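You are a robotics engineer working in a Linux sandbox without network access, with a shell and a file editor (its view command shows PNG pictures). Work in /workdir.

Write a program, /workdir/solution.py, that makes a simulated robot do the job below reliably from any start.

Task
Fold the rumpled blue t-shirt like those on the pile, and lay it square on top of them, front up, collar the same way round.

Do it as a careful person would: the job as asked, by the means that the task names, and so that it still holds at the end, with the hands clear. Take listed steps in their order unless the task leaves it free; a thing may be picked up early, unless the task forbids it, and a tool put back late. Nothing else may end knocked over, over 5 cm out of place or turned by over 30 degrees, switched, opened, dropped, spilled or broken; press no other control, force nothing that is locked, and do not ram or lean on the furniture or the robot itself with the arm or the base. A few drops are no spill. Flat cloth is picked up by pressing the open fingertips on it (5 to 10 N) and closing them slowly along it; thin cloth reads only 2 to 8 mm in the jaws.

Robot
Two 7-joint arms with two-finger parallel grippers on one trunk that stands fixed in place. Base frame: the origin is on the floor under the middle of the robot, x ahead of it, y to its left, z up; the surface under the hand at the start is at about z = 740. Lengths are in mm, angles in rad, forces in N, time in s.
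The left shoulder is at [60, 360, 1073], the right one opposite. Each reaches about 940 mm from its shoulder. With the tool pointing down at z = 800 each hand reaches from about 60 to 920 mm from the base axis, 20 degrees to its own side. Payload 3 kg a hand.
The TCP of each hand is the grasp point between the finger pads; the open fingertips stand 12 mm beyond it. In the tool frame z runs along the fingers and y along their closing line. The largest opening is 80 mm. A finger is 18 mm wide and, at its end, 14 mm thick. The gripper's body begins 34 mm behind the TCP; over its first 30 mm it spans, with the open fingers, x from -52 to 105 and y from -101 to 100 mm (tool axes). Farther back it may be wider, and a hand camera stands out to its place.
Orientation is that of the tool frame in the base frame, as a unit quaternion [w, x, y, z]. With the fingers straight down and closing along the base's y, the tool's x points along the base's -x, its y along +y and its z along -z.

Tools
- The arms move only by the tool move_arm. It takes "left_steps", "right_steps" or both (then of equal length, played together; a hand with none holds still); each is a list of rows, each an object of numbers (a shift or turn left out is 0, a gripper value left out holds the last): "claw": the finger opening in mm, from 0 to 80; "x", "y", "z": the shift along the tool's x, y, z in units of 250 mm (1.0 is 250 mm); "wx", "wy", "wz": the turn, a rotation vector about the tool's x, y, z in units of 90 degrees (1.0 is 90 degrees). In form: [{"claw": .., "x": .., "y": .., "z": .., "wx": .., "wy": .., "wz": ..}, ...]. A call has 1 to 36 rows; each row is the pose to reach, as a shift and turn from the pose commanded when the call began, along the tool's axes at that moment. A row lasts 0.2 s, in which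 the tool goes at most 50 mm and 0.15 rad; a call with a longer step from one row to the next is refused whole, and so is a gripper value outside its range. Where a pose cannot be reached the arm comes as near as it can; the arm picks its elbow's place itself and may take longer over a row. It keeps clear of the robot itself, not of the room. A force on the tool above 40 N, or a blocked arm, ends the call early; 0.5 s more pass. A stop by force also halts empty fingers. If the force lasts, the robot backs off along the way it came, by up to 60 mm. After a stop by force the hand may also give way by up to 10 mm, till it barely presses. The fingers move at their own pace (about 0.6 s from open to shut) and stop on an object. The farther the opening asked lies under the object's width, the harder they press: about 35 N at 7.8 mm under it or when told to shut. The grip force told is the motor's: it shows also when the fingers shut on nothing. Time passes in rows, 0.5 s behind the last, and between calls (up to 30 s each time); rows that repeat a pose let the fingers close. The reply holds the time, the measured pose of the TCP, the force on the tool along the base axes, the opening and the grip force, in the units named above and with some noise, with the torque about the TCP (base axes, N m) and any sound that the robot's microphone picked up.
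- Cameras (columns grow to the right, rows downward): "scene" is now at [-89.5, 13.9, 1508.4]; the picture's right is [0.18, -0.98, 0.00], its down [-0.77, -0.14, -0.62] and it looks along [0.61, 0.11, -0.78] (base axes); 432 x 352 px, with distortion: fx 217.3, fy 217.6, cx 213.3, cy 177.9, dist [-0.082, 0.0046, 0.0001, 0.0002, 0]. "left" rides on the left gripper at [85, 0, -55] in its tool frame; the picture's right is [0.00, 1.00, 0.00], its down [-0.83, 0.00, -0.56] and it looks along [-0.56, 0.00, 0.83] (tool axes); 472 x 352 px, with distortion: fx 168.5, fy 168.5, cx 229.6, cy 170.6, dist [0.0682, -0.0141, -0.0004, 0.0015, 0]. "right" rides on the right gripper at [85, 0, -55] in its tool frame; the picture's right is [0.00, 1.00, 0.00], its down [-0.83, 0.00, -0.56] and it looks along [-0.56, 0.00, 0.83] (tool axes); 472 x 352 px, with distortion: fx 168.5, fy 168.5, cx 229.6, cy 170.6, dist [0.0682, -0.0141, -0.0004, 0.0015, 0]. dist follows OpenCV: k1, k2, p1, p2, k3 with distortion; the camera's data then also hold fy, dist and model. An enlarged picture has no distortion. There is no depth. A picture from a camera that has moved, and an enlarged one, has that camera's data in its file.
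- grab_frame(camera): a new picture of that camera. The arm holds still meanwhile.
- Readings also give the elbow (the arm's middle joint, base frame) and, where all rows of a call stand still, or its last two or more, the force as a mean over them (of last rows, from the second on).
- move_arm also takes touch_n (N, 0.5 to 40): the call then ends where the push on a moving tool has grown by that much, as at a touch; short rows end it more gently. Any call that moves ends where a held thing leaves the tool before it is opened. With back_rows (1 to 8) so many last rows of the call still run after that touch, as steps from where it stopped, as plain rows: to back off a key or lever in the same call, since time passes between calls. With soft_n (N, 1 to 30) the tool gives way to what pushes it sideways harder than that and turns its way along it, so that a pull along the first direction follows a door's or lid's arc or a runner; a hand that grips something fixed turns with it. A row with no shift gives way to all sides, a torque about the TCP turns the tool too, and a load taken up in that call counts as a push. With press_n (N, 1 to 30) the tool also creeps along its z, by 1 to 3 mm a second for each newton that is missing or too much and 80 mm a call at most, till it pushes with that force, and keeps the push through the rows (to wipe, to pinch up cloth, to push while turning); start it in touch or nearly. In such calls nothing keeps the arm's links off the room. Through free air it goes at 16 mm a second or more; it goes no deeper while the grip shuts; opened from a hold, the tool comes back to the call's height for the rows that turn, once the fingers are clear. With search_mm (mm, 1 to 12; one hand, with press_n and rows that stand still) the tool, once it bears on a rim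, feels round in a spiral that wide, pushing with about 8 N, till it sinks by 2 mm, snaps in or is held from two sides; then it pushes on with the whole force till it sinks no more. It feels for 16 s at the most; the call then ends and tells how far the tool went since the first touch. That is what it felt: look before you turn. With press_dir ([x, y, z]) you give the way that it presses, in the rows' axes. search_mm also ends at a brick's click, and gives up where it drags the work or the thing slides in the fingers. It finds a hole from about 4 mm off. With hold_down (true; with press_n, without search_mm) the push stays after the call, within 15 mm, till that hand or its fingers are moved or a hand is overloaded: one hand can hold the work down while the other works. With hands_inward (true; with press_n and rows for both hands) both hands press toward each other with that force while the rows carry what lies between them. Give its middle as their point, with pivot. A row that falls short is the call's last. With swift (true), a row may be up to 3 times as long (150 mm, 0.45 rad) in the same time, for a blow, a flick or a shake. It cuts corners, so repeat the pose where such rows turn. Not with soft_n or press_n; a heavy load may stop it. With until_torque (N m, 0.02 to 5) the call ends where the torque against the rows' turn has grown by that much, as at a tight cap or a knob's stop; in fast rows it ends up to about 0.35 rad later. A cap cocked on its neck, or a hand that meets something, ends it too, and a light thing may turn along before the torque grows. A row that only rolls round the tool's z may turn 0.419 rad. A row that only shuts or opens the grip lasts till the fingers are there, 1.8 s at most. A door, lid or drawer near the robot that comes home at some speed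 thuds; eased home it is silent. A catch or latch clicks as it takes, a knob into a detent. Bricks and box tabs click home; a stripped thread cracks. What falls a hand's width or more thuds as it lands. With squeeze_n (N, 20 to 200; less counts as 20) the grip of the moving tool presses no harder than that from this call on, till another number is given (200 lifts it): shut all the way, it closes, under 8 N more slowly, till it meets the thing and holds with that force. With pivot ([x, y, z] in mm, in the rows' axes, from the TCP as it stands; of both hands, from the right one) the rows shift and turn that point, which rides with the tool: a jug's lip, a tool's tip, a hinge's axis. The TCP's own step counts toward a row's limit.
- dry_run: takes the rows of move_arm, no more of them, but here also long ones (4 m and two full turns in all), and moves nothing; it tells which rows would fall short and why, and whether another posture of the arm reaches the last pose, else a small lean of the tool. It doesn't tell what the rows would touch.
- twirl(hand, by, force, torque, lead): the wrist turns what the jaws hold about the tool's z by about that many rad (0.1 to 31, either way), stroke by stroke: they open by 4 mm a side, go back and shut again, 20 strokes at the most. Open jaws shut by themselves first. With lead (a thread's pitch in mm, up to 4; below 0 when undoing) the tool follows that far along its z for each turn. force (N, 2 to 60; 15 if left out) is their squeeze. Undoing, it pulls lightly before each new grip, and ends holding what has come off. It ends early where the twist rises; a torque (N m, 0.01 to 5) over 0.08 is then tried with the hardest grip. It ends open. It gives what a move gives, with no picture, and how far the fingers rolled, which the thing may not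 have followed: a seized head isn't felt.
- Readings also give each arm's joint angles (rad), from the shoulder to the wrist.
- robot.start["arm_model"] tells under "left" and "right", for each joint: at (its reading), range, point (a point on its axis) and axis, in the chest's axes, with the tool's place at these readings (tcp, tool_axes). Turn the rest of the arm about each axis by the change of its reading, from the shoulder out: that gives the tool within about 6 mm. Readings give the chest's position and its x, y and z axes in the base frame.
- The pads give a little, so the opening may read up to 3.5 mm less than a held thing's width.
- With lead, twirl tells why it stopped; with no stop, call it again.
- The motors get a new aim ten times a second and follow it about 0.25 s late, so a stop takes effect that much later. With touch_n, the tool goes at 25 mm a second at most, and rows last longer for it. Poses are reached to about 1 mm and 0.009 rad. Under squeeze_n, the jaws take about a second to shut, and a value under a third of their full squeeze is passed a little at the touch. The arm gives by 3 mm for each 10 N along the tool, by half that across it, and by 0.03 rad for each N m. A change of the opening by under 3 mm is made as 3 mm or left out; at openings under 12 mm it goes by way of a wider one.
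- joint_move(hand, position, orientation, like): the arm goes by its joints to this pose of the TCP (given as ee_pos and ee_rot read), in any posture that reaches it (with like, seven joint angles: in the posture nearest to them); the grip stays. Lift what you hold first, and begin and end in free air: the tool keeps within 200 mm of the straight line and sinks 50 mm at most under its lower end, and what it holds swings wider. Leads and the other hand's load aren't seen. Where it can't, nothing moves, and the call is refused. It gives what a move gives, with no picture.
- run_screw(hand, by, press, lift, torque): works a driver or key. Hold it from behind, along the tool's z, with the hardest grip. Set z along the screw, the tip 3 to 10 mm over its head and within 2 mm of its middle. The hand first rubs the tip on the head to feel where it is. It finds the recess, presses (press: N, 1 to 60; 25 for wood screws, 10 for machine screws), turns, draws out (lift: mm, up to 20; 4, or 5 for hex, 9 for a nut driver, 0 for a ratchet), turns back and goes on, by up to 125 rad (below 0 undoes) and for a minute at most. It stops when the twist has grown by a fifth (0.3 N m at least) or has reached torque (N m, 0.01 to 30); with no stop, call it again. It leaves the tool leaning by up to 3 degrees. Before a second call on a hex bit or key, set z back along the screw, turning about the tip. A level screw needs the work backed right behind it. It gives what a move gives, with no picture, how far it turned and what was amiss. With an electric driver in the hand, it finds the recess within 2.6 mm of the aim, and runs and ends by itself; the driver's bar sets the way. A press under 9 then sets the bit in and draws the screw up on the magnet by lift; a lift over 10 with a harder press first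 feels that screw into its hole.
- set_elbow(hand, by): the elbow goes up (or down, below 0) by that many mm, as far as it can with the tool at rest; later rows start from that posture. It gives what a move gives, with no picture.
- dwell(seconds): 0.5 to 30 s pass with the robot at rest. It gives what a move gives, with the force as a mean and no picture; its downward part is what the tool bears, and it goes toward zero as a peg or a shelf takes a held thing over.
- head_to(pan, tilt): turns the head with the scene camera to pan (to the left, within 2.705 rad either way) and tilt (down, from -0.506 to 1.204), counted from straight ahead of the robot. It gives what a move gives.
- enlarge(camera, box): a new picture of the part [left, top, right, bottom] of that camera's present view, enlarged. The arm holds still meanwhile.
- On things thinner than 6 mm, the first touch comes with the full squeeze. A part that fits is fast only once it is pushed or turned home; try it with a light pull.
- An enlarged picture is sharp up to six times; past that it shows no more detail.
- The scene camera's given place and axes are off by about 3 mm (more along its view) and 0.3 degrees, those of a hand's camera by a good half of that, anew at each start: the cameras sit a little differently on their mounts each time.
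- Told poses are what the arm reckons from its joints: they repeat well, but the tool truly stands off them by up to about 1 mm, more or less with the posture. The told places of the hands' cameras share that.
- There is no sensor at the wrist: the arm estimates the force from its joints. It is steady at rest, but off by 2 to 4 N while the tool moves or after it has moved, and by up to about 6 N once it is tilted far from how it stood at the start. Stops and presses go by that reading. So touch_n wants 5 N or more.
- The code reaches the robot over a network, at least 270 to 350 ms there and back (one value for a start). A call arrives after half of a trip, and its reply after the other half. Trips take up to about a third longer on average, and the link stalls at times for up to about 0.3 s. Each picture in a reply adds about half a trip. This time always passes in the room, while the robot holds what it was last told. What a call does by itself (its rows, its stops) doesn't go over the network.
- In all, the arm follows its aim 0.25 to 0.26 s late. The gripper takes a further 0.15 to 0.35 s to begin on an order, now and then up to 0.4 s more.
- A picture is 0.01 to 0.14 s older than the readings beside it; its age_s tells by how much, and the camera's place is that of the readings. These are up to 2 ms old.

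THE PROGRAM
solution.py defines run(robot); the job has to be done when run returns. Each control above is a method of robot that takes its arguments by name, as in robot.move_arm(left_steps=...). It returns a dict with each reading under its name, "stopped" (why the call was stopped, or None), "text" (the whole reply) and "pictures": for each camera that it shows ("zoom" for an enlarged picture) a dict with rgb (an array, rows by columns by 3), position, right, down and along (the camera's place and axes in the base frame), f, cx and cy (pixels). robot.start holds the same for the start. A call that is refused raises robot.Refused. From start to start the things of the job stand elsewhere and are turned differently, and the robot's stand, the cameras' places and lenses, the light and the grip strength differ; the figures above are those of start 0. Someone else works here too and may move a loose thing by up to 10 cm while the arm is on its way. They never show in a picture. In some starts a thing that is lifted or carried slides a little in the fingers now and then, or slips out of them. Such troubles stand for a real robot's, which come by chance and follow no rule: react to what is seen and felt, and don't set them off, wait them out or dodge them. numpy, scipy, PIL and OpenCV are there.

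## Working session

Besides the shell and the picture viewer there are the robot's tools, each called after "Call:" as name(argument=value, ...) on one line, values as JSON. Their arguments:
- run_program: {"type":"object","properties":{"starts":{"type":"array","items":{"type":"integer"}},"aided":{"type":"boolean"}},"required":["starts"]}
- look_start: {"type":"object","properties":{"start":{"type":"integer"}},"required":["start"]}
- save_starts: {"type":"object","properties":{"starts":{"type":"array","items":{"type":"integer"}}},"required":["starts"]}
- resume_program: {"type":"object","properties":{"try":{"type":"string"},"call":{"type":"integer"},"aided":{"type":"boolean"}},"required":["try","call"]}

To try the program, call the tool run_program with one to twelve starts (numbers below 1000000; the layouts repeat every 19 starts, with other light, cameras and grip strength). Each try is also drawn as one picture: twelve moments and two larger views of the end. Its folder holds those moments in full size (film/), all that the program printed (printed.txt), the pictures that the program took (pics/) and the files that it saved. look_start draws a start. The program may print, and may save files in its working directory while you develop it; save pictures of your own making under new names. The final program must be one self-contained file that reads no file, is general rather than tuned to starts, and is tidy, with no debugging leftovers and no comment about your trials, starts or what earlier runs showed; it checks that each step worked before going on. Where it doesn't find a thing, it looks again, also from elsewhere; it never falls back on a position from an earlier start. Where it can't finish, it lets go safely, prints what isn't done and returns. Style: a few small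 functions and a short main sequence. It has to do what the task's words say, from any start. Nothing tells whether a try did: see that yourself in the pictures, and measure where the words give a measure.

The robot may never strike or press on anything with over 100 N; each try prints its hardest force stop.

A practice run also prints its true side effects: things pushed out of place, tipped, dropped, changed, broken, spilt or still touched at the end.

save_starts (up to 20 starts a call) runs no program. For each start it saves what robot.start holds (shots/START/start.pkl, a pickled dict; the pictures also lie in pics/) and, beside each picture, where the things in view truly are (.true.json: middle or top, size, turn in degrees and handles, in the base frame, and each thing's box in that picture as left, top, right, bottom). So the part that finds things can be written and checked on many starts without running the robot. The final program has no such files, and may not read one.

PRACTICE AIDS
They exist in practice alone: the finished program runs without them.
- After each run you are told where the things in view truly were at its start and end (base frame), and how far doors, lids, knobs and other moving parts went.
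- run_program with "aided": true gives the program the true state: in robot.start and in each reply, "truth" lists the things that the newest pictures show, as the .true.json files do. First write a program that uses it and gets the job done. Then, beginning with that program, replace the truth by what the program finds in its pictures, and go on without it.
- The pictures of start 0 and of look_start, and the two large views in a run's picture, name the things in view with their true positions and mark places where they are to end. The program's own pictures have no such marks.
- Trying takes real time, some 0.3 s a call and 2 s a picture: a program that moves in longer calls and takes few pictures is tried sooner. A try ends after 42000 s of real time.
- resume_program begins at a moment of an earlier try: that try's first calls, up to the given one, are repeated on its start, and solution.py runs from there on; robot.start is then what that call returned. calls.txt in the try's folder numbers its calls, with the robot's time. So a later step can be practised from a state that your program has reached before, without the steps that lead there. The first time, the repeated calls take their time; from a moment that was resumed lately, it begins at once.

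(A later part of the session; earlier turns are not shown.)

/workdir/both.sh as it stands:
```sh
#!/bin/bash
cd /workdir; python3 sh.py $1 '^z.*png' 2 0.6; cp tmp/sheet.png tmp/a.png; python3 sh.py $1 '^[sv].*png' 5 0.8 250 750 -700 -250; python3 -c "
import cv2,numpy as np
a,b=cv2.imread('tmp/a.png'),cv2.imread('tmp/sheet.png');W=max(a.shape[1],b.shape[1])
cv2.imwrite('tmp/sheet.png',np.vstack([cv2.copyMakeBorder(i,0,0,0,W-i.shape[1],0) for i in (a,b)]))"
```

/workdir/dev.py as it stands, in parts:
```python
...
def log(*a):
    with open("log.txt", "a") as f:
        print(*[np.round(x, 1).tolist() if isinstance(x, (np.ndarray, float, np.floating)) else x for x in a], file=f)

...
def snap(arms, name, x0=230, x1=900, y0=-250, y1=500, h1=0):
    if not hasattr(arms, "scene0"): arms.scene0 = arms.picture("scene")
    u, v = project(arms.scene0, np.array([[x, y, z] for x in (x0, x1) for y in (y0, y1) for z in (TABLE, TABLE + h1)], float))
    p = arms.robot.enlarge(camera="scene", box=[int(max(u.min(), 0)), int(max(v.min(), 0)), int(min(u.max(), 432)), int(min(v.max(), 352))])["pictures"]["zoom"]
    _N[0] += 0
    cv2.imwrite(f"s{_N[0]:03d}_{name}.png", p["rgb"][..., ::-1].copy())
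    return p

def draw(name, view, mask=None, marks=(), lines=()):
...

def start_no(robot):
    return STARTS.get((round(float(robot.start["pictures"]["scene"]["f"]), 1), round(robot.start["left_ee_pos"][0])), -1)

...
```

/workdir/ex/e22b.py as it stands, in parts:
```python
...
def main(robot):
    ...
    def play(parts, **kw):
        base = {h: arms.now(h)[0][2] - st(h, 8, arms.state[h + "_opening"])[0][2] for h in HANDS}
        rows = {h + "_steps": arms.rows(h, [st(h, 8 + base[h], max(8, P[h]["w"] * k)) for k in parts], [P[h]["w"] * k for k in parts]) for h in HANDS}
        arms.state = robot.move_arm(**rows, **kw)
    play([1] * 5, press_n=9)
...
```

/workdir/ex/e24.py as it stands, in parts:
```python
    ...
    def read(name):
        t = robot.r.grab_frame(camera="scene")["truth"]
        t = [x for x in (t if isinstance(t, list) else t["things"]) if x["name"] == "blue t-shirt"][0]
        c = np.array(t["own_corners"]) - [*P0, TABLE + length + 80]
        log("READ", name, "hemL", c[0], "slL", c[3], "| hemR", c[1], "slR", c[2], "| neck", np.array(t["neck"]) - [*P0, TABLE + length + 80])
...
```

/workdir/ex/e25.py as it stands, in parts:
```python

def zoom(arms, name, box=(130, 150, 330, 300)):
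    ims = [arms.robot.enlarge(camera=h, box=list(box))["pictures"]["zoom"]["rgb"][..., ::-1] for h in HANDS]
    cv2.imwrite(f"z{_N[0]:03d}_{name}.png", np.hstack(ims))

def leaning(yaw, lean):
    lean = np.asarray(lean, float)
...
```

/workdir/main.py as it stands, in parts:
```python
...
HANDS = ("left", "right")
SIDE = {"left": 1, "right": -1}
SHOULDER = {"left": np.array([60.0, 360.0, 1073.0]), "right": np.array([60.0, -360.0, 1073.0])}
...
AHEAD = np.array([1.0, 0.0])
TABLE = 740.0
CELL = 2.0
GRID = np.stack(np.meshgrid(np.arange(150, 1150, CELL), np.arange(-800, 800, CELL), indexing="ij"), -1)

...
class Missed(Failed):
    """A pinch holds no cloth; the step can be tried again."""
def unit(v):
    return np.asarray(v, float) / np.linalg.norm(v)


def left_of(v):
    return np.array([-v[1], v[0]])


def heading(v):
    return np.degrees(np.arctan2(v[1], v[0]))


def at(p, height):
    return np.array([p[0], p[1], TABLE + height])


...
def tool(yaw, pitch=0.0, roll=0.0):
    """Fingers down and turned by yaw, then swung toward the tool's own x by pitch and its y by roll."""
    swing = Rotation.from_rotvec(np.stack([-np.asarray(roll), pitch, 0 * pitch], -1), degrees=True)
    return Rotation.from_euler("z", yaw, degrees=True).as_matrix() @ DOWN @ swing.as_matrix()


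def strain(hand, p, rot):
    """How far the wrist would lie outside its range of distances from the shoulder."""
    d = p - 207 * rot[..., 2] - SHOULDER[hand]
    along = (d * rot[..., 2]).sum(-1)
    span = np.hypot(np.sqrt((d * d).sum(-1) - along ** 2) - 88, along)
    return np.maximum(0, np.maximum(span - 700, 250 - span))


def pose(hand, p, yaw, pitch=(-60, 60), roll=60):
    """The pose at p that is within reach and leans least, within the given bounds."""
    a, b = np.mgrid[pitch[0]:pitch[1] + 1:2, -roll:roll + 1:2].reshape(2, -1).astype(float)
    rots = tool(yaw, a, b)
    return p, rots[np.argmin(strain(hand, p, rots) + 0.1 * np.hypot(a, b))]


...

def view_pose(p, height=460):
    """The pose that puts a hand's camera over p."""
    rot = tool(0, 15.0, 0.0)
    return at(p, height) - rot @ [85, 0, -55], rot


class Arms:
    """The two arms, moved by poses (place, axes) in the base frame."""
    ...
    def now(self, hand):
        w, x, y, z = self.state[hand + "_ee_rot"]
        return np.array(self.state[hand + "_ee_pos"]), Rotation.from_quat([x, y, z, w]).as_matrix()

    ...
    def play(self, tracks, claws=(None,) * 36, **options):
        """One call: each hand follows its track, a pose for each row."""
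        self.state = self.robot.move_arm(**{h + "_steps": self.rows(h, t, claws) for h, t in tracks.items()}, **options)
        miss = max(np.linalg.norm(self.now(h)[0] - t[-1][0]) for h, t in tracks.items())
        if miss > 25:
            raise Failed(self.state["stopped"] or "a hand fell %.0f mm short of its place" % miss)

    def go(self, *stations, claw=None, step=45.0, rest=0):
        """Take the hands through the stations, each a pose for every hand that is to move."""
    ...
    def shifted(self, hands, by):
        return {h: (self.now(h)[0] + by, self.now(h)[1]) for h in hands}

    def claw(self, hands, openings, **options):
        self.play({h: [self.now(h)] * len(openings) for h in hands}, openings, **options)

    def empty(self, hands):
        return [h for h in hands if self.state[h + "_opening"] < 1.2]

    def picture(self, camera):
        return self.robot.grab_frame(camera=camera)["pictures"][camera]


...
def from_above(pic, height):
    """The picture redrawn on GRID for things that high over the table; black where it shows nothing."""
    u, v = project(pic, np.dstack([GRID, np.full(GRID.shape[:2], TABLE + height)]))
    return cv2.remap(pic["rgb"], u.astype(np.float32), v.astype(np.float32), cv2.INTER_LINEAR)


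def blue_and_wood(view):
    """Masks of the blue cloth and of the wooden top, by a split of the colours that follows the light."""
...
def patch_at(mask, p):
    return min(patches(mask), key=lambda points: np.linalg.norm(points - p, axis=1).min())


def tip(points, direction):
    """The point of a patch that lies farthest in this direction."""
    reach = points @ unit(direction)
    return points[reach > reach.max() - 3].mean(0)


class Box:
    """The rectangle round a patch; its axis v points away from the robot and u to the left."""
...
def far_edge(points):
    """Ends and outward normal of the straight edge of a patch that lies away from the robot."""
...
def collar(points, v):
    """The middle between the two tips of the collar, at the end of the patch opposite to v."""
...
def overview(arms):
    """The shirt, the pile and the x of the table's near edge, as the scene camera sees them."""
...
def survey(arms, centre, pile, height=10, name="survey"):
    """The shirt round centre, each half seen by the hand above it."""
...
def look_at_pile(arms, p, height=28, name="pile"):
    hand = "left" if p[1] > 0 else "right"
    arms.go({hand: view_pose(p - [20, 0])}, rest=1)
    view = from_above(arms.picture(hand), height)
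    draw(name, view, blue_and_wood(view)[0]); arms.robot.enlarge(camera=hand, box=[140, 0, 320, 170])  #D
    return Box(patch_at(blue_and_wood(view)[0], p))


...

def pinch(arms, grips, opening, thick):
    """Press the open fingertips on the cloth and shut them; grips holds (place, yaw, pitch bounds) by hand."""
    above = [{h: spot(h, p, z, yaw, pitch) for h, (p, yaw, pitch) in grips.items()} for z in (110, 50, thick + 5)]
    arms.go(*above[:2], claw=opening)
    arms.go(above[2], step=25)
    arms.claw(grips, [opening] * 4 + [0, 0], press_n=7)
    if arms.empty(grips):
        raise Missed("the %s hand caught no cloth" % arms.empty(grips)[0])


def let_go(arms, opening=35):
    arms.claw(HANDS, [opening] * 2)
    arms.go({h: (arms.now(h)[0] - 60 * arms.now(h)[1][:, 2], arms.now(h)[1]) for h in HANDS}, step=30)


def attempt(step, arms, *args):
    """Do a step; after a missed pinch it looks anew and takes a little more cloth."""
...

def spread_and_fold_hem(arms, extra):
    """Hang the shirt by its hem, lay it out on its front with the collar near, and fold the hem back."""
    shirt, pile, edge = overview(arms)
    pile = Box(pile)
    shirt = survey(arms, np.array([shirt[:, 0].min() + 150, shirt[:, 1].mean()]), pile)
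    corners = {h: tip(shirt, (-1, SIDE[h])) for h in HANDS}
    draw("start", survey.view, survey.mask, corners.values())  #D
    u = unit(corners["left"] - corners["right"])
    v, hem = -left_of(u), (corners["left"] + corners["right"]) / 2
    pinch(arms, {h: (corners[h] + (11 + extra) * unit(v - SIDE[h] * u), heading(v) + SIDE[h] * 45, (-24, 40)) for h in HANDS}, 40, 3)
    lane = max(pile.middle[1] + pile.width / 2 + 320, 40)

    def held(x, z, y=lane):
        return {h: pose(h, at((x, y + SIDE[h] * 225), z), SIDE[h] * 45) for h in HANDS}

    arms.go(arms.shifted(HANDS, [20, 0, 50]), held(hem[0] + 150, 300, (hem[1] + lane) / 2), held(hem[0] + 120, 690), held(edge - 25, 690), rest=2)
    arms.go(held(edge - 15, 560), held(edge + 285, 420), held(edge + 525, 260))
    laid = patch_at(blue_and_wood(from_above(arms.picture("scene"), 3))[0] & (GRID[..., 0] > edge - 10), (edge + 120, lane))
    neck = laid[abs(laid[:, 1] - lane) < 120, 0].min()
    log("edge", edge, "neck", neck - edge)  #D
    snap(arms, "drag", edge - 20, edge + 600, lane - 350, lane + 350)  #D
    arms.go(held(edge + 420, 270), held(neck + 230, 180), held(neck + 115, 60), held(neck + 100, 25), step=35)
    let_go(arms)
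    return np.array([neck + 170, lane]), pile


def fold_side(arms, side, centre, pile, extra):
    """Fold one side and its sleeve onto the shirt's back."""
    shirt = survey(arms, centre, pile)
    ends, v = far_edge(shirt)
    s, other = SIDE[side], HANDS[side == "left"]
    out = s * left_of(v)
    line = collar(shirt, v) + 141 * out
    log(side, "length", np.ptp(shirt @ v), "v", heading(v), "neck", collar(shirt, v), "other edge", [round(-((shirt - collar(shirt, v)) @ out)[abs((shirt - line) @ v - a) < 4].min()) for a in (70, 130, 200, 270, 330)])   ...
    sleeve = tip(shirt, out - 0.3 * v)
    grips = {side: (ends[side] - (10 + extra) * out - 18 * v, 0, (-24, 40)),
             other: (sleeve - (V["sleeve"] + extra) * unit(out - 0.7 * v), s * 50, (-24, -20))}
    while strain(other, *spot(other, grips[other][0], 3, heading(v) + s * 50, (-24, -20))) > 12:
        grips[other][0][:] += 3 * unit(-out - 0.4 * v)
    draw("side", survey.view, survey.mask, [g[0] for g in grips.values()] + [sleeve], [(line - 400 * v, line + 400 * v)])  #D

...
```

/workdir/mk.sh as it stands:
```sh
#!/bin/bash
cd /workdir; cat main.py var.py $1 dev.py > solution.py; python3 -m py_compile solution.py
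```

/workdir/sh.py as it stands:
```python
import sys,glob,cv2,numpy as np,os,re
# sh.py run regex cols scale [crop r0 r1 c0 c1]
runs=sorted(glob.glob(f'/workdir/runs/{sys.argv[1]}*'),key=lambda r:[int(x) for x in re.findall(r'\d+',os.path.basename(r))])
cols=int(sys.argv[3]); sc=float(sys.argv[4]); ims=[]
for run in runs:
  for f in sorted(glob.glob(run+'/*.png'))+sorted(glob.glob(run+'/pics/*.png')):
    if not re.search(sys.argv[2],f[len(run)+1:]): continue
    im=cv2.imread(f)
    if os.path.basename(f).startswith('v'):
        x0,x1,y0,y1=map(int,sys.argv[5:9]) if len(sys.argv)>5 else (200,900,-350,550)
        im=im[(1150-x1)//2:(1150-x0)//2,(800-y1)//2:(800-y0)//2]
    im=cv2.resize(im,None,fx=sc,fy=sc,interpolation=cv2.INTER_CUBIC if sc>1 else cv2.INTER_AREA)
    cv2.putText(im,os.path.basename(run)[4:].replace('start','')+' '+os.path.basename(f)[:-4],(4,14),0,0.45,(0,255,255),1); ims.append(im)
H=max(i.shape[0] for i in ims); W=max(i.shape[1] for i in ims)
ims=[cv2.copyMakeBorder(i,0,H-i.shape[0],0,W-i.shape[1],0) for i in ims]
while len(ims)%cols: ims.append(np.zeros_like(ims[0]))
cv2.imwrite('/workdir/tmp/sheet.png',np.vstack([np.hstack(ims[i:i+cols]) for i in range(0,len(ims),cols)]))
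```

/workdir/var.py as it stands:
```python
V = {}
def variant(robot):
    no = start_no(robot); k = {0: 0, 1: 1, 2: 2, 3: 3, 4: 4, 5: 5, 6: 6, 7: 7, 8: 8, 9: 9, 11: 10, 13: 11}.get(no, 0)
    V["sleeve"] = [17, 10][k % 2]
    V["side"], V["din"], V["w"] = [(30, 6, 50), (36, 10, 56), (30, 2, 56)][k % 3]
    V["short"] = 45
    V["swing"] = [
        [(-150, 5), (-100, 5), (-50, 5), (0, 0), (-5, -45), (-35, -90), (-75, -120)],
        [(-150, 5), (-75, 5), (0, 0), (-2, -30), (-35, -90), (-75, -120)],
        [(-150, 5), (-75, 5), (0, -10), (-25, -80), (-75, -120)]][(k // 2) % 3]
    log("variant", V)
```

```bash
cd /workdir && tail -n +9 runs/020_start3/log.txt | sed 's/ q\[[^]]*\]//g; s/move_arm //; s/corners: \[\[[^o]*top_z/top_z/' | cut -c1-400; ./both.sh 020_
```

```text
#10 t=117.1/213 l[551,-332,1174] F-1.2 o6.7 r[558,-545,1182] F-1.2 o7.2
#11 t=118.1/224 l[558,-372,1180] F-1.1 o6.7 r[562,-589,1182] F0.1 o7.5
#12 t=120.1/243 l[624,-373,1145] F-0.8 o6.7 r[631,-593,1153] F-0.1 o7.5
   truth {centre: [629, -490, 1004], top_z: 1172, own_corners: [[565, -412, 893], [638, -549, 917], [561, -555, 904], [636, -366, 925]], lies_open: 07, neck: [645, -495, 809]}
   truth {centre: [626, -491, 1004], top_z: 1172, own_corners: [[560, -415, 895], [634, -549, 917], [558, -559, 905], [628, -368, 925]], lies_open: 07, neck: [636, -495, 809]}
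#15 t=124.1/283 l[469,-377,996] F-0.7 o6.7 r[470,-592,996] F-1.0 o7.2
   truth {centre: [490, -494, 861], top_z: 1015, own_corners: [[493, -462, 781], [523, -545, 794], [440, -562, 780], [458, -376, 780]], lies_open: 0.16, neck: [642, -507, 781]}
DRY 40 25 dict_keys(['stopped', 'left hand would fall short', 'right hand would fall short', 'truth', 'pictures']) left hand would fall short: row 3, 4 (row 3: the arm would meet the robot's body; short by 36.0 mm and 0.0 rad; no clear posture reaches the last pose from here) | right hand would fall short: row 4 (row 4: joint 4, 7 at its end (1 is at the shoulder); short by 55.0 mm and 0.0 rad; an
DRY 30 25  left hand would fall short: row 3, 4 (row 3: the arm would meet the robot's body; short by 12.0 mm and 0.0 rad; no clear posture reaches the last pose from here) | right hand would fall short: row 4 (row 4: joint 4, 7 at its end (1 is at the shoulder); short by 30.0 mm and 0.0 rad; another posture of the arm reaches the last pose)
DRY 30 10  left hand would fall short: row 3 (row 3: the arm would meet the other arm; short by 42.0 mm and 0.0 rad; no clear posture reaches the last pose from here) | right hand would fall short: row 3, 4 (row 3: the arm would meet the other arm; short by 44.0 mm and 0.0 rad; another posture of the arm reaches the last pose)
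DRY 20 25  left hand would fall short: row 4 (row 4: the arm would meet the robot's body; short by 41.0 mm and 0.0 rad; no clear posture reaches the last pose from here; it does with the tool turned by [0.035, 0.471, -0.209] rad about the base axes)
DRY 20 10  left hand would fall short: row 4 (row 4: the arm would meet the other arm; short by 40.0 mm and 0.0 rad; no clear posture reaches the last pose from here; it does with the tool turned by [0.017, 0.524, -0.087] rad about the base axes) | right hand would fall short: row 3 (row 3: the arm would meet the other arm; short by 12.0 mm 
DRY 10 20  left hand would fall short: row 4 (row 4: the arm would meet the robot's body; short by 24.0 mm and 0.0 rad; no clear posture reaches the last pose from here; it does with the tool turned by [0.0, 0.244, -0.087] rad about the base axes) | right hand would fall short: row 4 (row 4: the arm would meet the other arm; short by 24.0 mm
DRY 0 20  right hand would fall short: row 4 (row 4: the arm would meet the other arm; short by 4.0 mm and 0.0 rad; another posture of the arm reaches the last pose)
#17 t=130.4/372 l[292,-376,814] F0.7 o6.7 r[292,-592,814] F0.3 o7.5
   truth {centre: [413, -494, 795], top_z: 834, own_corners: [[485, -471, 781], [500, -542, 800], [439, -562, 780], [450, -373, 781]], lies_open: 0.27, neck: [603, -503, 781]}
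   truth {centre: [413, -494, 795], top_z: 834, own_corners: [[485, -471, 781], [500, -542, 800], [439, -562, 780], [450, -373, 781]], lies_open: 0.27, neck: [603, -503, 781]}
#20 t=133.0/412 l[291,-376,814] F0.5 o23.8 r[292,-593,814] F0.2 o23.5
#21 t=135.6/446 l[242,-377,832] F0.1 o23.8 r[251,-591,829] F0.1 o23.5
#22 t=139.1/451 l[390,-377,1091] F-0.9 o23.8 r[391,-592,1092] F-0.3 o23.5
#23 t=142.9/452 l[519,249,1124] F-0.7 o23.8 r[537,-487,1126] F-0.9 o23.5
#24 t=144.2/453 l[519,250,1124] F-1.3 o23.8 r[517,-486,1125] F-0.6 o23.5
   truth {centre: [411, -494, 793], top_z: 821, own_corners: [[485, -472, 781], [500, -542, 798], [439, -562, 780], [450, -373, 781]], lies_open: 0.28, neck: [603, -503, 781]}
done [-21.7, -7.1] 390.0 298.7
```

View /workdir/tmp/sheet.png

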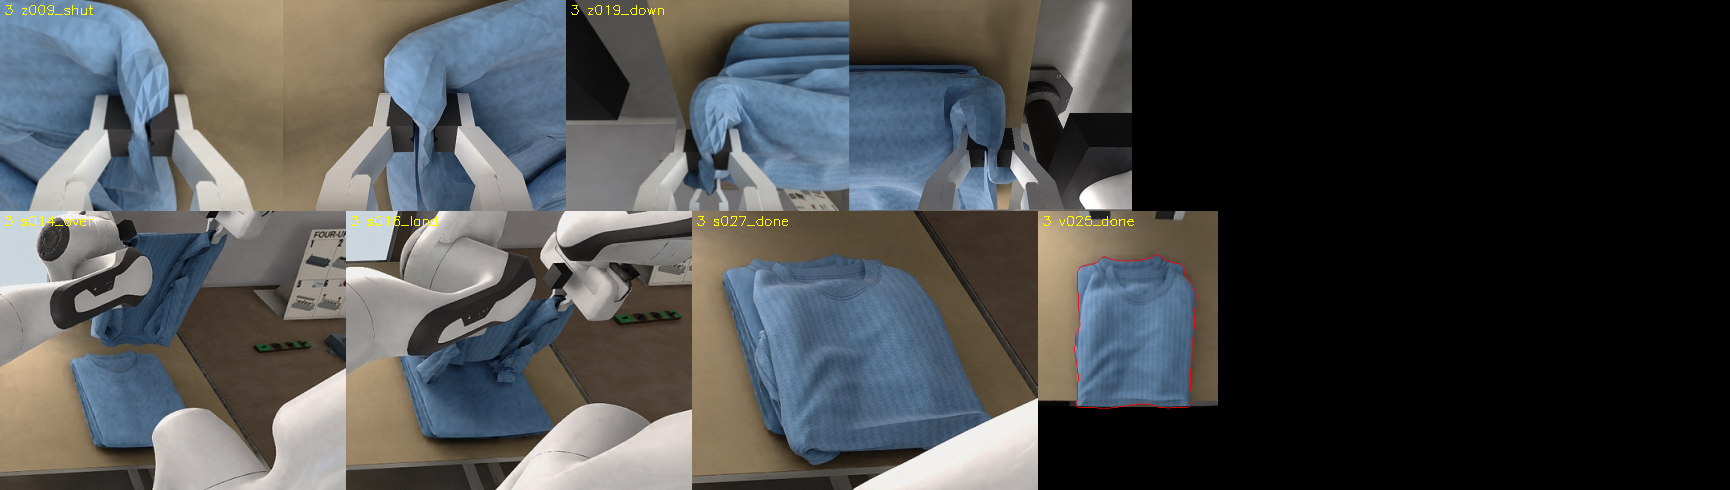

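```bash
cd /workdir && python3 - <<'E'
import cv2,numpy as np,glob
r='runs/020_start3/'
a=cv2.imread(r+'s027_done.png'); a=cv2.resize(a,None,fx=1.5,fy=1.5,interpolation=cv2.INTER_CUBIC)
z=sorted(glob.glob(r+'pics/*_right.png'))[-1]; b=cv2.imread(z)[0:200,130:330]; b=cv2.resize(b,(a.shape[0],a.shape[0]),interpolation=cv2.INTER_CUBIC)
c=cv2.imread('runs/013_start3/v019_side.png')[(1150-700)//2:(1150-230)//2,(800-420)//2:(800+320)//2]; c=cv2.resize(c,None,fx=a.shape[0]/c.shape[0],fy=a.shape[0]/c.shape[0],interpolation=cv2.INTER_CUBIC)
cv2.imwrite('tmp/a.png',np.hstack([a,b,c[:a.shape[0]]]))
E
python3 sh.py 013_ 'v019_side' 4 1.0 230 780 -350 480
```

```text
(no output)
```

View /workdir/tmp/a.png

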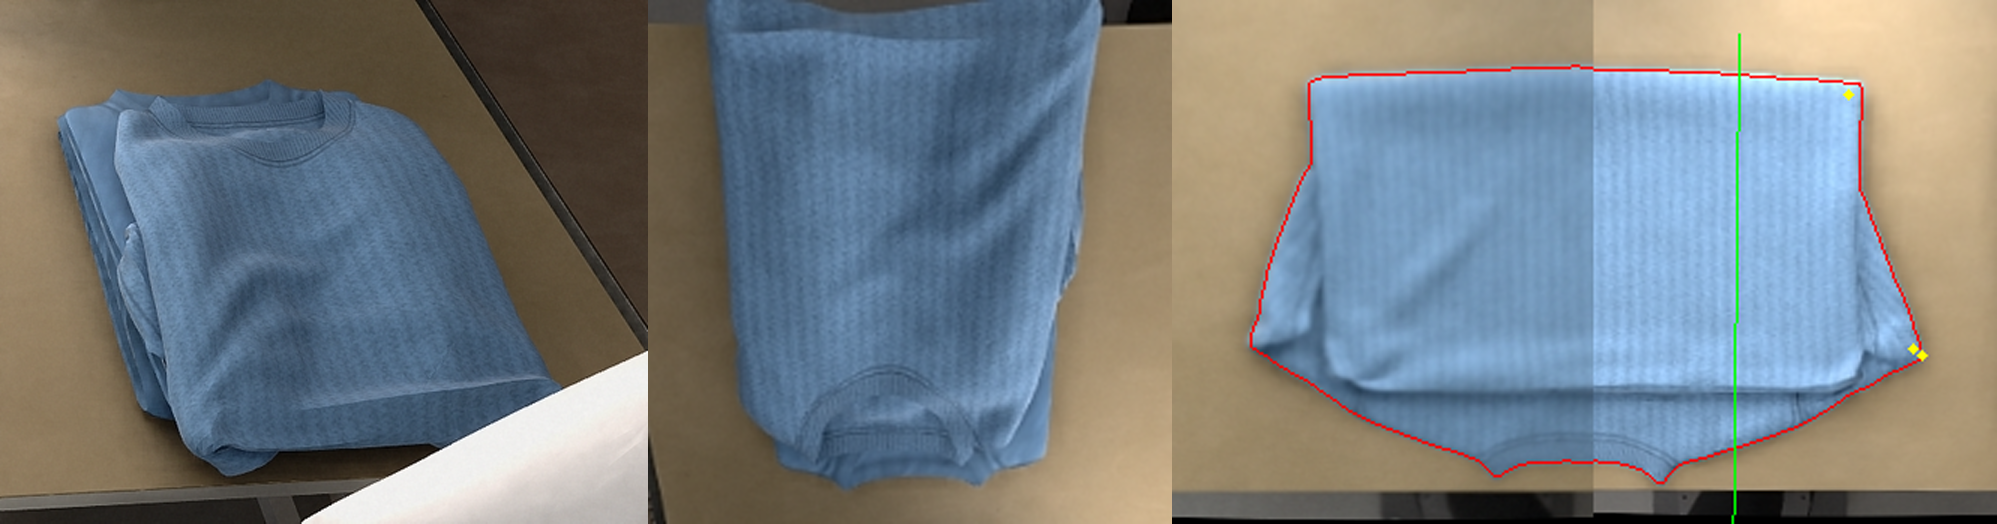

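View /workdir/tmp/sheet.png

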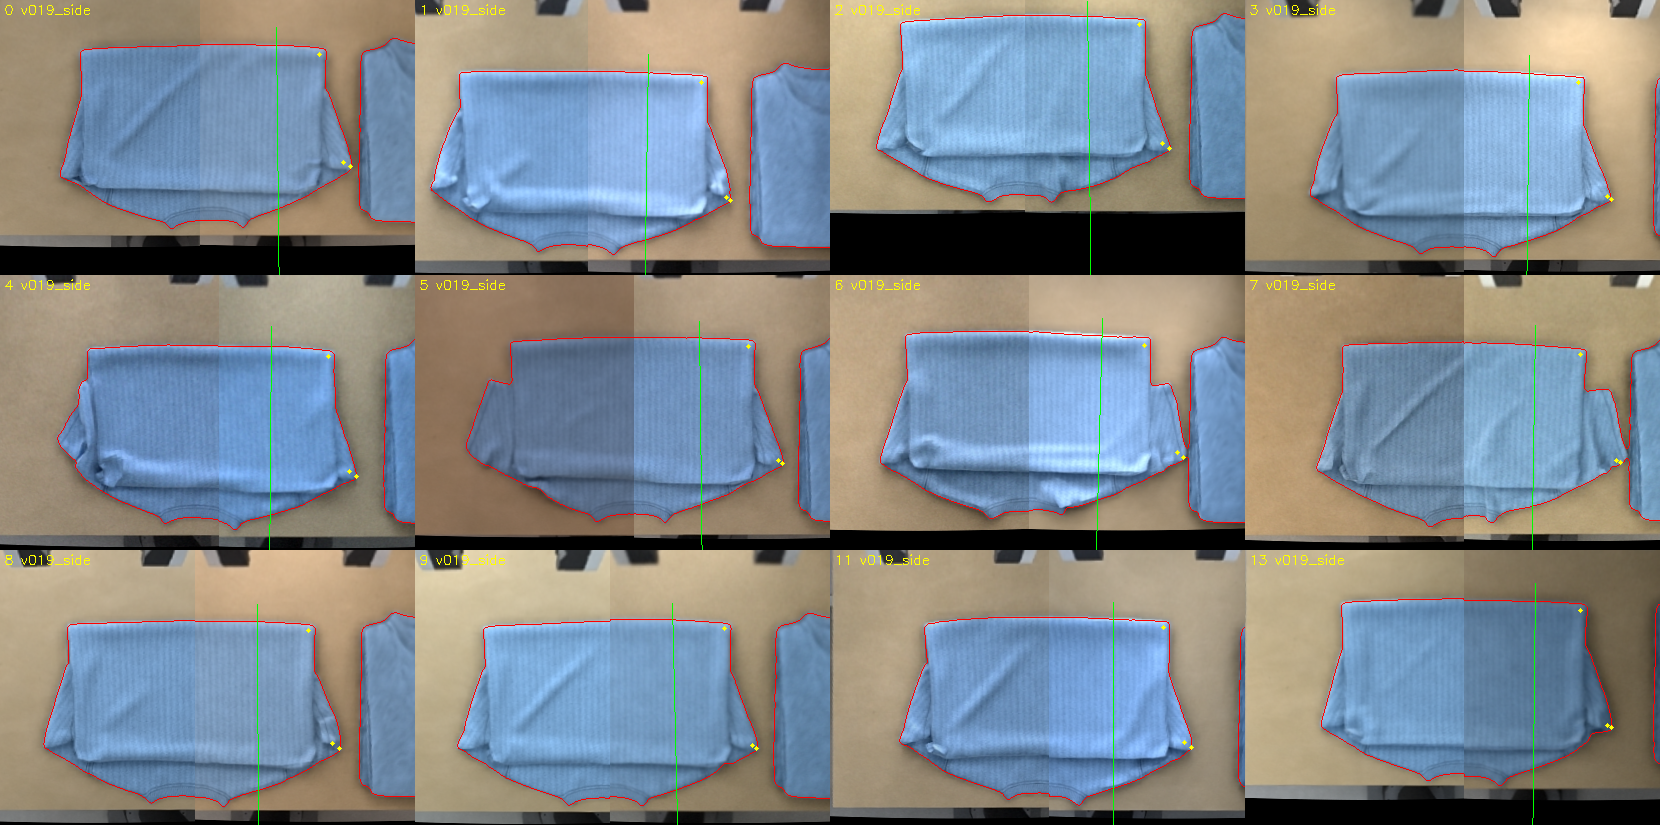

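```bash
cd /workdir && cp main.py ex/main_013.py && python3 - <<'E'
s=open('main.py').read()
a=s.index('def pose(hand'); b=s.index('def view_pose')
s=s[:a]+'''def pose(hand, p, yaw, pitches=(-70, 70), rolls=(-70, 70), liked=(0, 0)):
    """The pose with the fingertips at p that is within reach and leans most nearly as liked."""
    a, b = np.meshgrid(np.arange(pitches[0], pitches[1] + 1, 2.0), np.arange(rolls[0], rolls[1] + 1, 2.0))
    a, b = a.ravel(), b.ravel()
    rots = tool(yaw, a, b)
    places = p - 12 * rots[..., 2]
    best = np.argmin(strain(hand, places, rots) + 0.1 * np.hypot(a - liked[0], b - liked[1]))
    return places[best], rots[best]


def spot(hand, p, height, yaw, pitches=(-24, 40)):
    """The pose whose two fingertips are level and that high over p."""
    place, rot = pose(hand, at(p, height), yaw, pitches, (0, 0))
    return place + [0, 0, 9 * abs(rot[2, 0])], rot


'''+s[b:]
a=s.index('def spread_and_fold_hem')
s=s[:a]+'''def spread_and_fold_hem(arms, extra):
    """Hang the shirt by its hem, lay it out on its front with the collar near, and fold the hem back."""
    shirt, pile, edge = overview(arms)
    pile = Box(pile)
    shirt = survey(arms, np.array([shirt[:, 0].min() + 150, shirt[:, 1].mean()]), pile)
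    corners = {h: tip(shirt, (-1, SIDE[h])) for h in HANDS}
    draw("start", survey.view, survey.mask, corners.values())  #D
    u = unit(corners["left"] - corners["right"])
    v, hem = -left_of(u), (corners["left"] + corners["right"]) / 2
    pinch(arms, {h: (corners[h] + (11 + extra) * unit(v - SIDE[h] * u), heading(v) + SIDE[h] * 45, (-24, 40)) for h in HANDS}, 40, 3)
    lane = max(pile.middle[1] + pile.width / 2 + 335, 30)

    def held(x, z, y=lane):
        return {h: pose(h, at((x, y + SIDE[h] * 225), z), SIDE[h] * 45, (-60, 60), (-60, 60)) for h in HANDS}

    arms.go(arms.shifted(HANDS, [20, 0, 50]), held(hem[0] + 150, 290, (hem[1] + lane) / 2), held(hem[0] + 120, 680), held(edge - 25, 680), rest=2)
    arms.go(held(edge - 15, 548), held(edge + 285, 408), held(edge + 530, 250))
    laid = patch_at(blue_and_wood(from_above(arms.picture("scene"), 3))[0] & (GRID[..., 0] > edge - 10), (edge + 120, lane))
    neck = laid[abs(laid[:, 1] - lane) < 120, 0].min()
    log("edge", edge, "neck", neck - edge)  #D
    arms.go(held(edge + 420, 258), held(neck + 220, 168), held(neck + 97, 48), held(neck + 80, 13), step=35)
    let_go(arms)
    return np.array([neck + 170, lane]), pile


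def turn_down(arms, folds, v, thick):
    """Pinch the cloth and carry it over in an arc; folds holds (start, end, yaw, pitch bounds) by hand."""
    def swung(angle):
        return {h: spot(h, (start + end) / 2 + (start - end) / 2 * np.cos(angle),
                        3 + 0.42 * np.linalg.norm(end - start) * np.sin(angle) + thick * angle / np.pi,
                        heading(v) + yaw * np.cos(angle), pitches) for h, (start, end, yaw, pitches) in folds.items()}

    pinch(arms, {h: (start, heading(v) + yaw, pitches) for h, (start, _, yaw, pitches) in folds.items()}, 42, 6)
    arms.go(*map(swung, np.linspace(0, np.pi, 9)[1:]))
    let_go(arms)


def mirrored(p, line, out, short):
    """Where p lands when folded over the line, which runs across out; the bend takes up short."""
    return p - (2 * (p - line) @ out - short) * out


def fold_sleeves(arms, centre, pile, extra):
    """Fold both sleeves in over the sides of the body."""
    shirt = survey(arms, centre, pile)
    ends, v = far_edge(shirt)
    log("half length", np.ptp(shirt @ v), "v", heading(v), "neck", collar(shirt, v), "ends", [(ends[h] - collar(shirt, v)) @ left_of(v) for h in HANDS])  #D
    folds = {}
    for h in HANDS:
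        out = SIDE[h] * left_of(v)
        start = tip(shirt, out - 0.1 * v) - (12 + extra) * unit(out - 0.4 * v)
        folds[h] = start, mirrored(start, ends[h], out, V["pull"]), SIDE[h] * 20, (-24, 40)
    draw("sleeves", survey.view, survey.mask, [p for f in folds.values() for p in f[:2]])  #D
    turn_down(arms, folds, v, 14)


def fold_side(arms, side, centre, pile, extra):
    """Fold one side onto the shirt's back."""
    shirt = survey(arms, centre, pile)
    ends, v = far_edge(shirt)
    s, other = SIDE[side], HANDS[side == "left"]
    out = s * left_of(v)
    line = collar(shirt, v) + 139 * out
    log(side, "length", np.ptp(shirt @ v), "v", heading(v), "neck", collar(shirt, v), "other edge", [round(-((shirt - collar(shirt, v)) @ out)[abs((shirt - line) @ v - a) < 4].min()) for a in (70, 130, 200, 270, 330)])  #D
    far = ends[side] - (10 + extra) * out - 18 * v
    near = tip(shirt, out - V["dir"] * v) - (V["inset"] + extra) * unit(out - 0.7 * v)
    folds = {side: (far, mirrored(far, line, out, V["short"]) - 3 * v, 0, (-24, 40)),
             other: (near, mirrored(near, line, out, V["short2"]), s * 40, (-24, -20))}
    draw("side", survey.view, survey.mask, [p for f in folds.values() for p in f[:2]], [(line - 400 * v, line + 400 * v)])  #D
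    arms.go({side: spot(side, far, 150, heading(v)),
             other: spot(other, np.array([near[0], line[1] - s * 200]), 200, heading(v) + s * 40, (-24, -20))})
    turn_down(arms, folds, v, 18)
    arms.go({h: pose(h, arms.now(h)[0] + [0, SIDE[h] * 110, 110], 0) for h in HANDS})


def clamp(arms, pins, v):
    """Take all layers of an edge: one finger pins the cloth, the other comes along the table against v."""
    def closing(height, opening, pitch):
        station = {}
        for h in HANDS:
            roll = min(np.degrees(np.arcsin(8 / (opening + 14))), 21)
            rot = tool(heading(v) - SIDE[h] * 90, pitch[h], -SIDE[h] * roll)
            station[h] = at(pins[h], height) + SIDE[h] * opening / 2 * rot[:, 1] - 12 * rot[:, 2], rot
        return station

    pitch = {h: min(np.arange(0.0, -21, -2), key=lambda a: strain(h, *closing(8, 8, dict.fromkeys(HANDS, a))[h])) for h in HANDS}
    log("clamp pitch", pitch)  #D
    arms.go(closing(120, 62, pitch), closing(55, 62, pitch), claw=62)
    arms.go(closing(13, 62, pitch), step=25)
    openings = [62] * 5 + [56, 50, 44, 37, 31, 25, 19, 12, 6, 0, 0, 0]
    arms.play({h: [closing(13, max(o, 8), pitch)[h] for o in openings] for h in HANDS}, openings, press_n=9)
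    if max(arms.state[h + "_opening"] for h in HANDS) > 12:
        arms.claw(HANDS, [0] * 3)
    if arms.empty(HANDS):
        raise Missed("the %s hand caught no cloth" % arms.empty(HANDS)[0])


def stack(arms, centre, pile, extra):
    """Lift the packet by its folded end, set its collar on the pile and lay it down toward the robot."""
    shirt = survey(arms, centre, pile)
    ends, v = far_edge(shirt)
    draw("package", survey.view, survey.mask, ends.values()); b = Box(shirt); log("package", b.length, b.width, np.linalg.norm(ends["left"] - ends["right"]), "edges", [[round(s * (s * (shirt - collar(shirt, v)) @ left_of(v))[abs((shirt - collar(shirt, v)) @ v - a) < 4].max()) for a in (70, 130, 200, 270, 330)] for s in (1, -1)])  #D
    pile = look_at_pile(arms, pile.middle)
    log("pile", pile.middle, heading(pile.v), pile.length, pile.width)  #D
    pins = {h: ends[h] - SIDE[h] * 42 * left_of(v) - (40 + extra) * v for h in HANDS}
    grip, half = (pins["left"] + pins["right"]) / 2, np.linalg.norm(pins["left"] - pins["right"]) / 2 + 3
    length, skew = (grip - collar(shirt, v)) @ v, (collar(shirt, v) - grip) @ left_of(v)

    def held(p, z, v, lean=0, rolls=(-70, 70)):
        return {h: pose(h, at(p + SIDE[h] * half * left_of(v), z), heading(v) - SIDE[h] * 90, (-70, 0), rolls, (-4, SIDE[h] * lean)) for h in HANDS}

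    clamp(arms, pins, v)
    zoom(arms, "shut")  #D
    lift = held(grip - 15 * v, 70, v, -20), held(grip - 110 * v, 250, v, -10), held(np.array([520, grip[1] - 40]), length + 90, v)
    v, hang = pile.v, PILE + length + 20
    far = pile.middle + 160 * v + (5 - skew) * left_of(v)
    while strain("left", *held(far, hang, v)["left"]) > 12:
        far += 2 * unit(SHOULDER["left"][:2] - far)
    near = pile.middle + (44 - 181) * v
    log("length", length, "skew", skew, "far", far - pile.middle)  #D
    arms.go(*lift, held(far - 70 * v, hang + 40, v, 10))
    arms.go(held(far, hang + 12, v, V["lean"]), step=25, rest=2)
    snap(arms, "over", pile.middle[0] - 250, pile.middle[0] + 250, pile.middle[1] - 250, pile.middle[1] + 250, 400)  #D
    path = [(far + (near - far) * x / 295, hang - (hang - PILE - 22) * z / 330) for x, z in ((15, 17), (57, 57), (150, 150), (220, 215), (272, 280), (295, 330))]
    arms.go(*[held(p, z, v, V["lean"]) for p, z in path[:3]], step=25)
    arms.picture("scene")  #D
    arms.go(*[held(p, z, v, 0, (0, 0)) for p, z in path[3:]], step=25)
    zoom(arms, "down", (80, 80, 380, 305))  #D
    arms.claw(HANDS, [24] * 2)
    arms.go(held(near - 42 * v, PILE + 36, v, 0, (0, 0)), step=12)
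    arms.go(arms.shifted(HANDS, [0, 0, 70]), held(near + 100 * v, 340, v))
    arms.go({"left": view_pose(np.array([450, 250])), "right": view_pose(pile.middle)})
    done = look_at_pile(arms, pile.middle, 45, "done")
    log("done", done.middle - pile.middle, done.length, done.width)  #D
    snap(arms, "done", pile.middle[0] - 220, pile.middle[0] + 220, pile.middle[1] - 180, pile.middle[1] + 180, 60)  #D


def main(robot):
    arms = Arms(robot)
    variant(robot)  #D
    centre, pile = attempt(spread_and_fold_hem, arms)
    if V["pull"] is not None:  #D
        attempt(fold_sleeves, arms, centre, pile)
    for side in ("right", "left"):
        attempt(fold_side, arms, side, centre, pile)
    attempt(stack, arms, centre, pile)
'''
s=s.replace('TABLE = 740.0\n','TABLE = 740.0\nPILE = 39.0\n')
s=s.replace('''def pinch(arms, grips, opening, thick):''','''def pinch(arms, grips, opening, thick):''')
s=s.replace('''    arms.claw(grips, [opening] * 4 + [0, 0], press_n=7)
''','''    arms.claw(grips, [opening] * 4 + [0, 0], press_n=7)
    if arms.state["stopped"]:
        arms.claw(grips, [0] * 3)
''')
open('main.py','w').write(s)
open('var.py','w').write('''
V = {}
def variant(robot):
    no = start_no(robot); k = {0: 0, 1: 1, 2: 2, 3: 3, 4: 4, 5: 5, 6: 6, 7: 7, 8: 8, 9: 9, 11: 10, 13: 11}.get(no, 0)
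    V["pull"] = [0, -20][k % 2]
    V["short"], V["short2"], V["dir"], V["inset"] = 26, [26, 36][(k // 2) % 2], 0.5, 12
    V["lean"] = [0, 20][(k // 4) % 2]
    if k in (8, 9): V["pull"], V["short2"], V["dir"], V["inset"] = None, 14, 0.3, 14
    log("variant", V)
''')
d=open('dev.py').read()
d=d.replace('def start_no','''def zoom(arms, name, box=(130, 150, 330, 300)):
    ims = [arms.robot.enlarge(camera=h, box=list(box))["pictures"]["zoom"]["rgb"][..., ::-1] for h in HANDS]
    cv2.imwrite(f"z{_N[0]:03d}_{name}.png", np.hstack(ims))

def start_no''')
open('dev.py','w').write(d)
E
./mk.sh; cat > tmp/fake.py <<'E'
# offline smoke test of the pose maths
import sys; sys.path.insert(0,'/workdir')
import numpy as np, solution as S
for h in S.HANDS:
    r=S.tool(-S.SIDE[h]*90,0.0,-S.SIDE[h]*20.0); print(h, r[:,2].round(2), (S.SIDE[h]*r[:,1]).round(2))
    print(S.pose(h,S.at((680,-484+S.SIDE[h]*105),390),-S.SIDE[h]*90,(-70,0),(-70,70),(-4,0)))
print(S.spot('left',np.array([380,340]),3,20))
E
python3 tmp/fake.py
```

```text
left [-0.34 -0.   -0.94] [ 0.94  0.   -0.34]
(array([ 672.64516328, -370.36606124, 1133.9193722 ]), array([[ 0.33241056,  0.71683545,  0.61290306],
       [ 0.6097789 ,  0.33241056, -0.7194949 ],
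       [-0.7194949 ,  0.61290306, -0.32661435]]))
right [-0.34  0.   -0.94] [ 0.94 -0.   -0.34]
(array([ 680.        , -589.83707768, 1141.9707686 ]), array([[-2.21503715e-16, -1.00000000e+00,  1.54890487e-17],
       [-9.97564050e-01,  2.22044605e-16,  6.97564737e-02],
       [-6.97564737e-02,  0.00000000e+00, -9.97564050e-01]]))
(array([380., 340., 755.]), array([[-0.93969262, -0.34202014,  0.        ],
       [-0.34202014,  0.93969262,  0.        ],
       [ 0.        ,  0.        , -1.        ]]))
```

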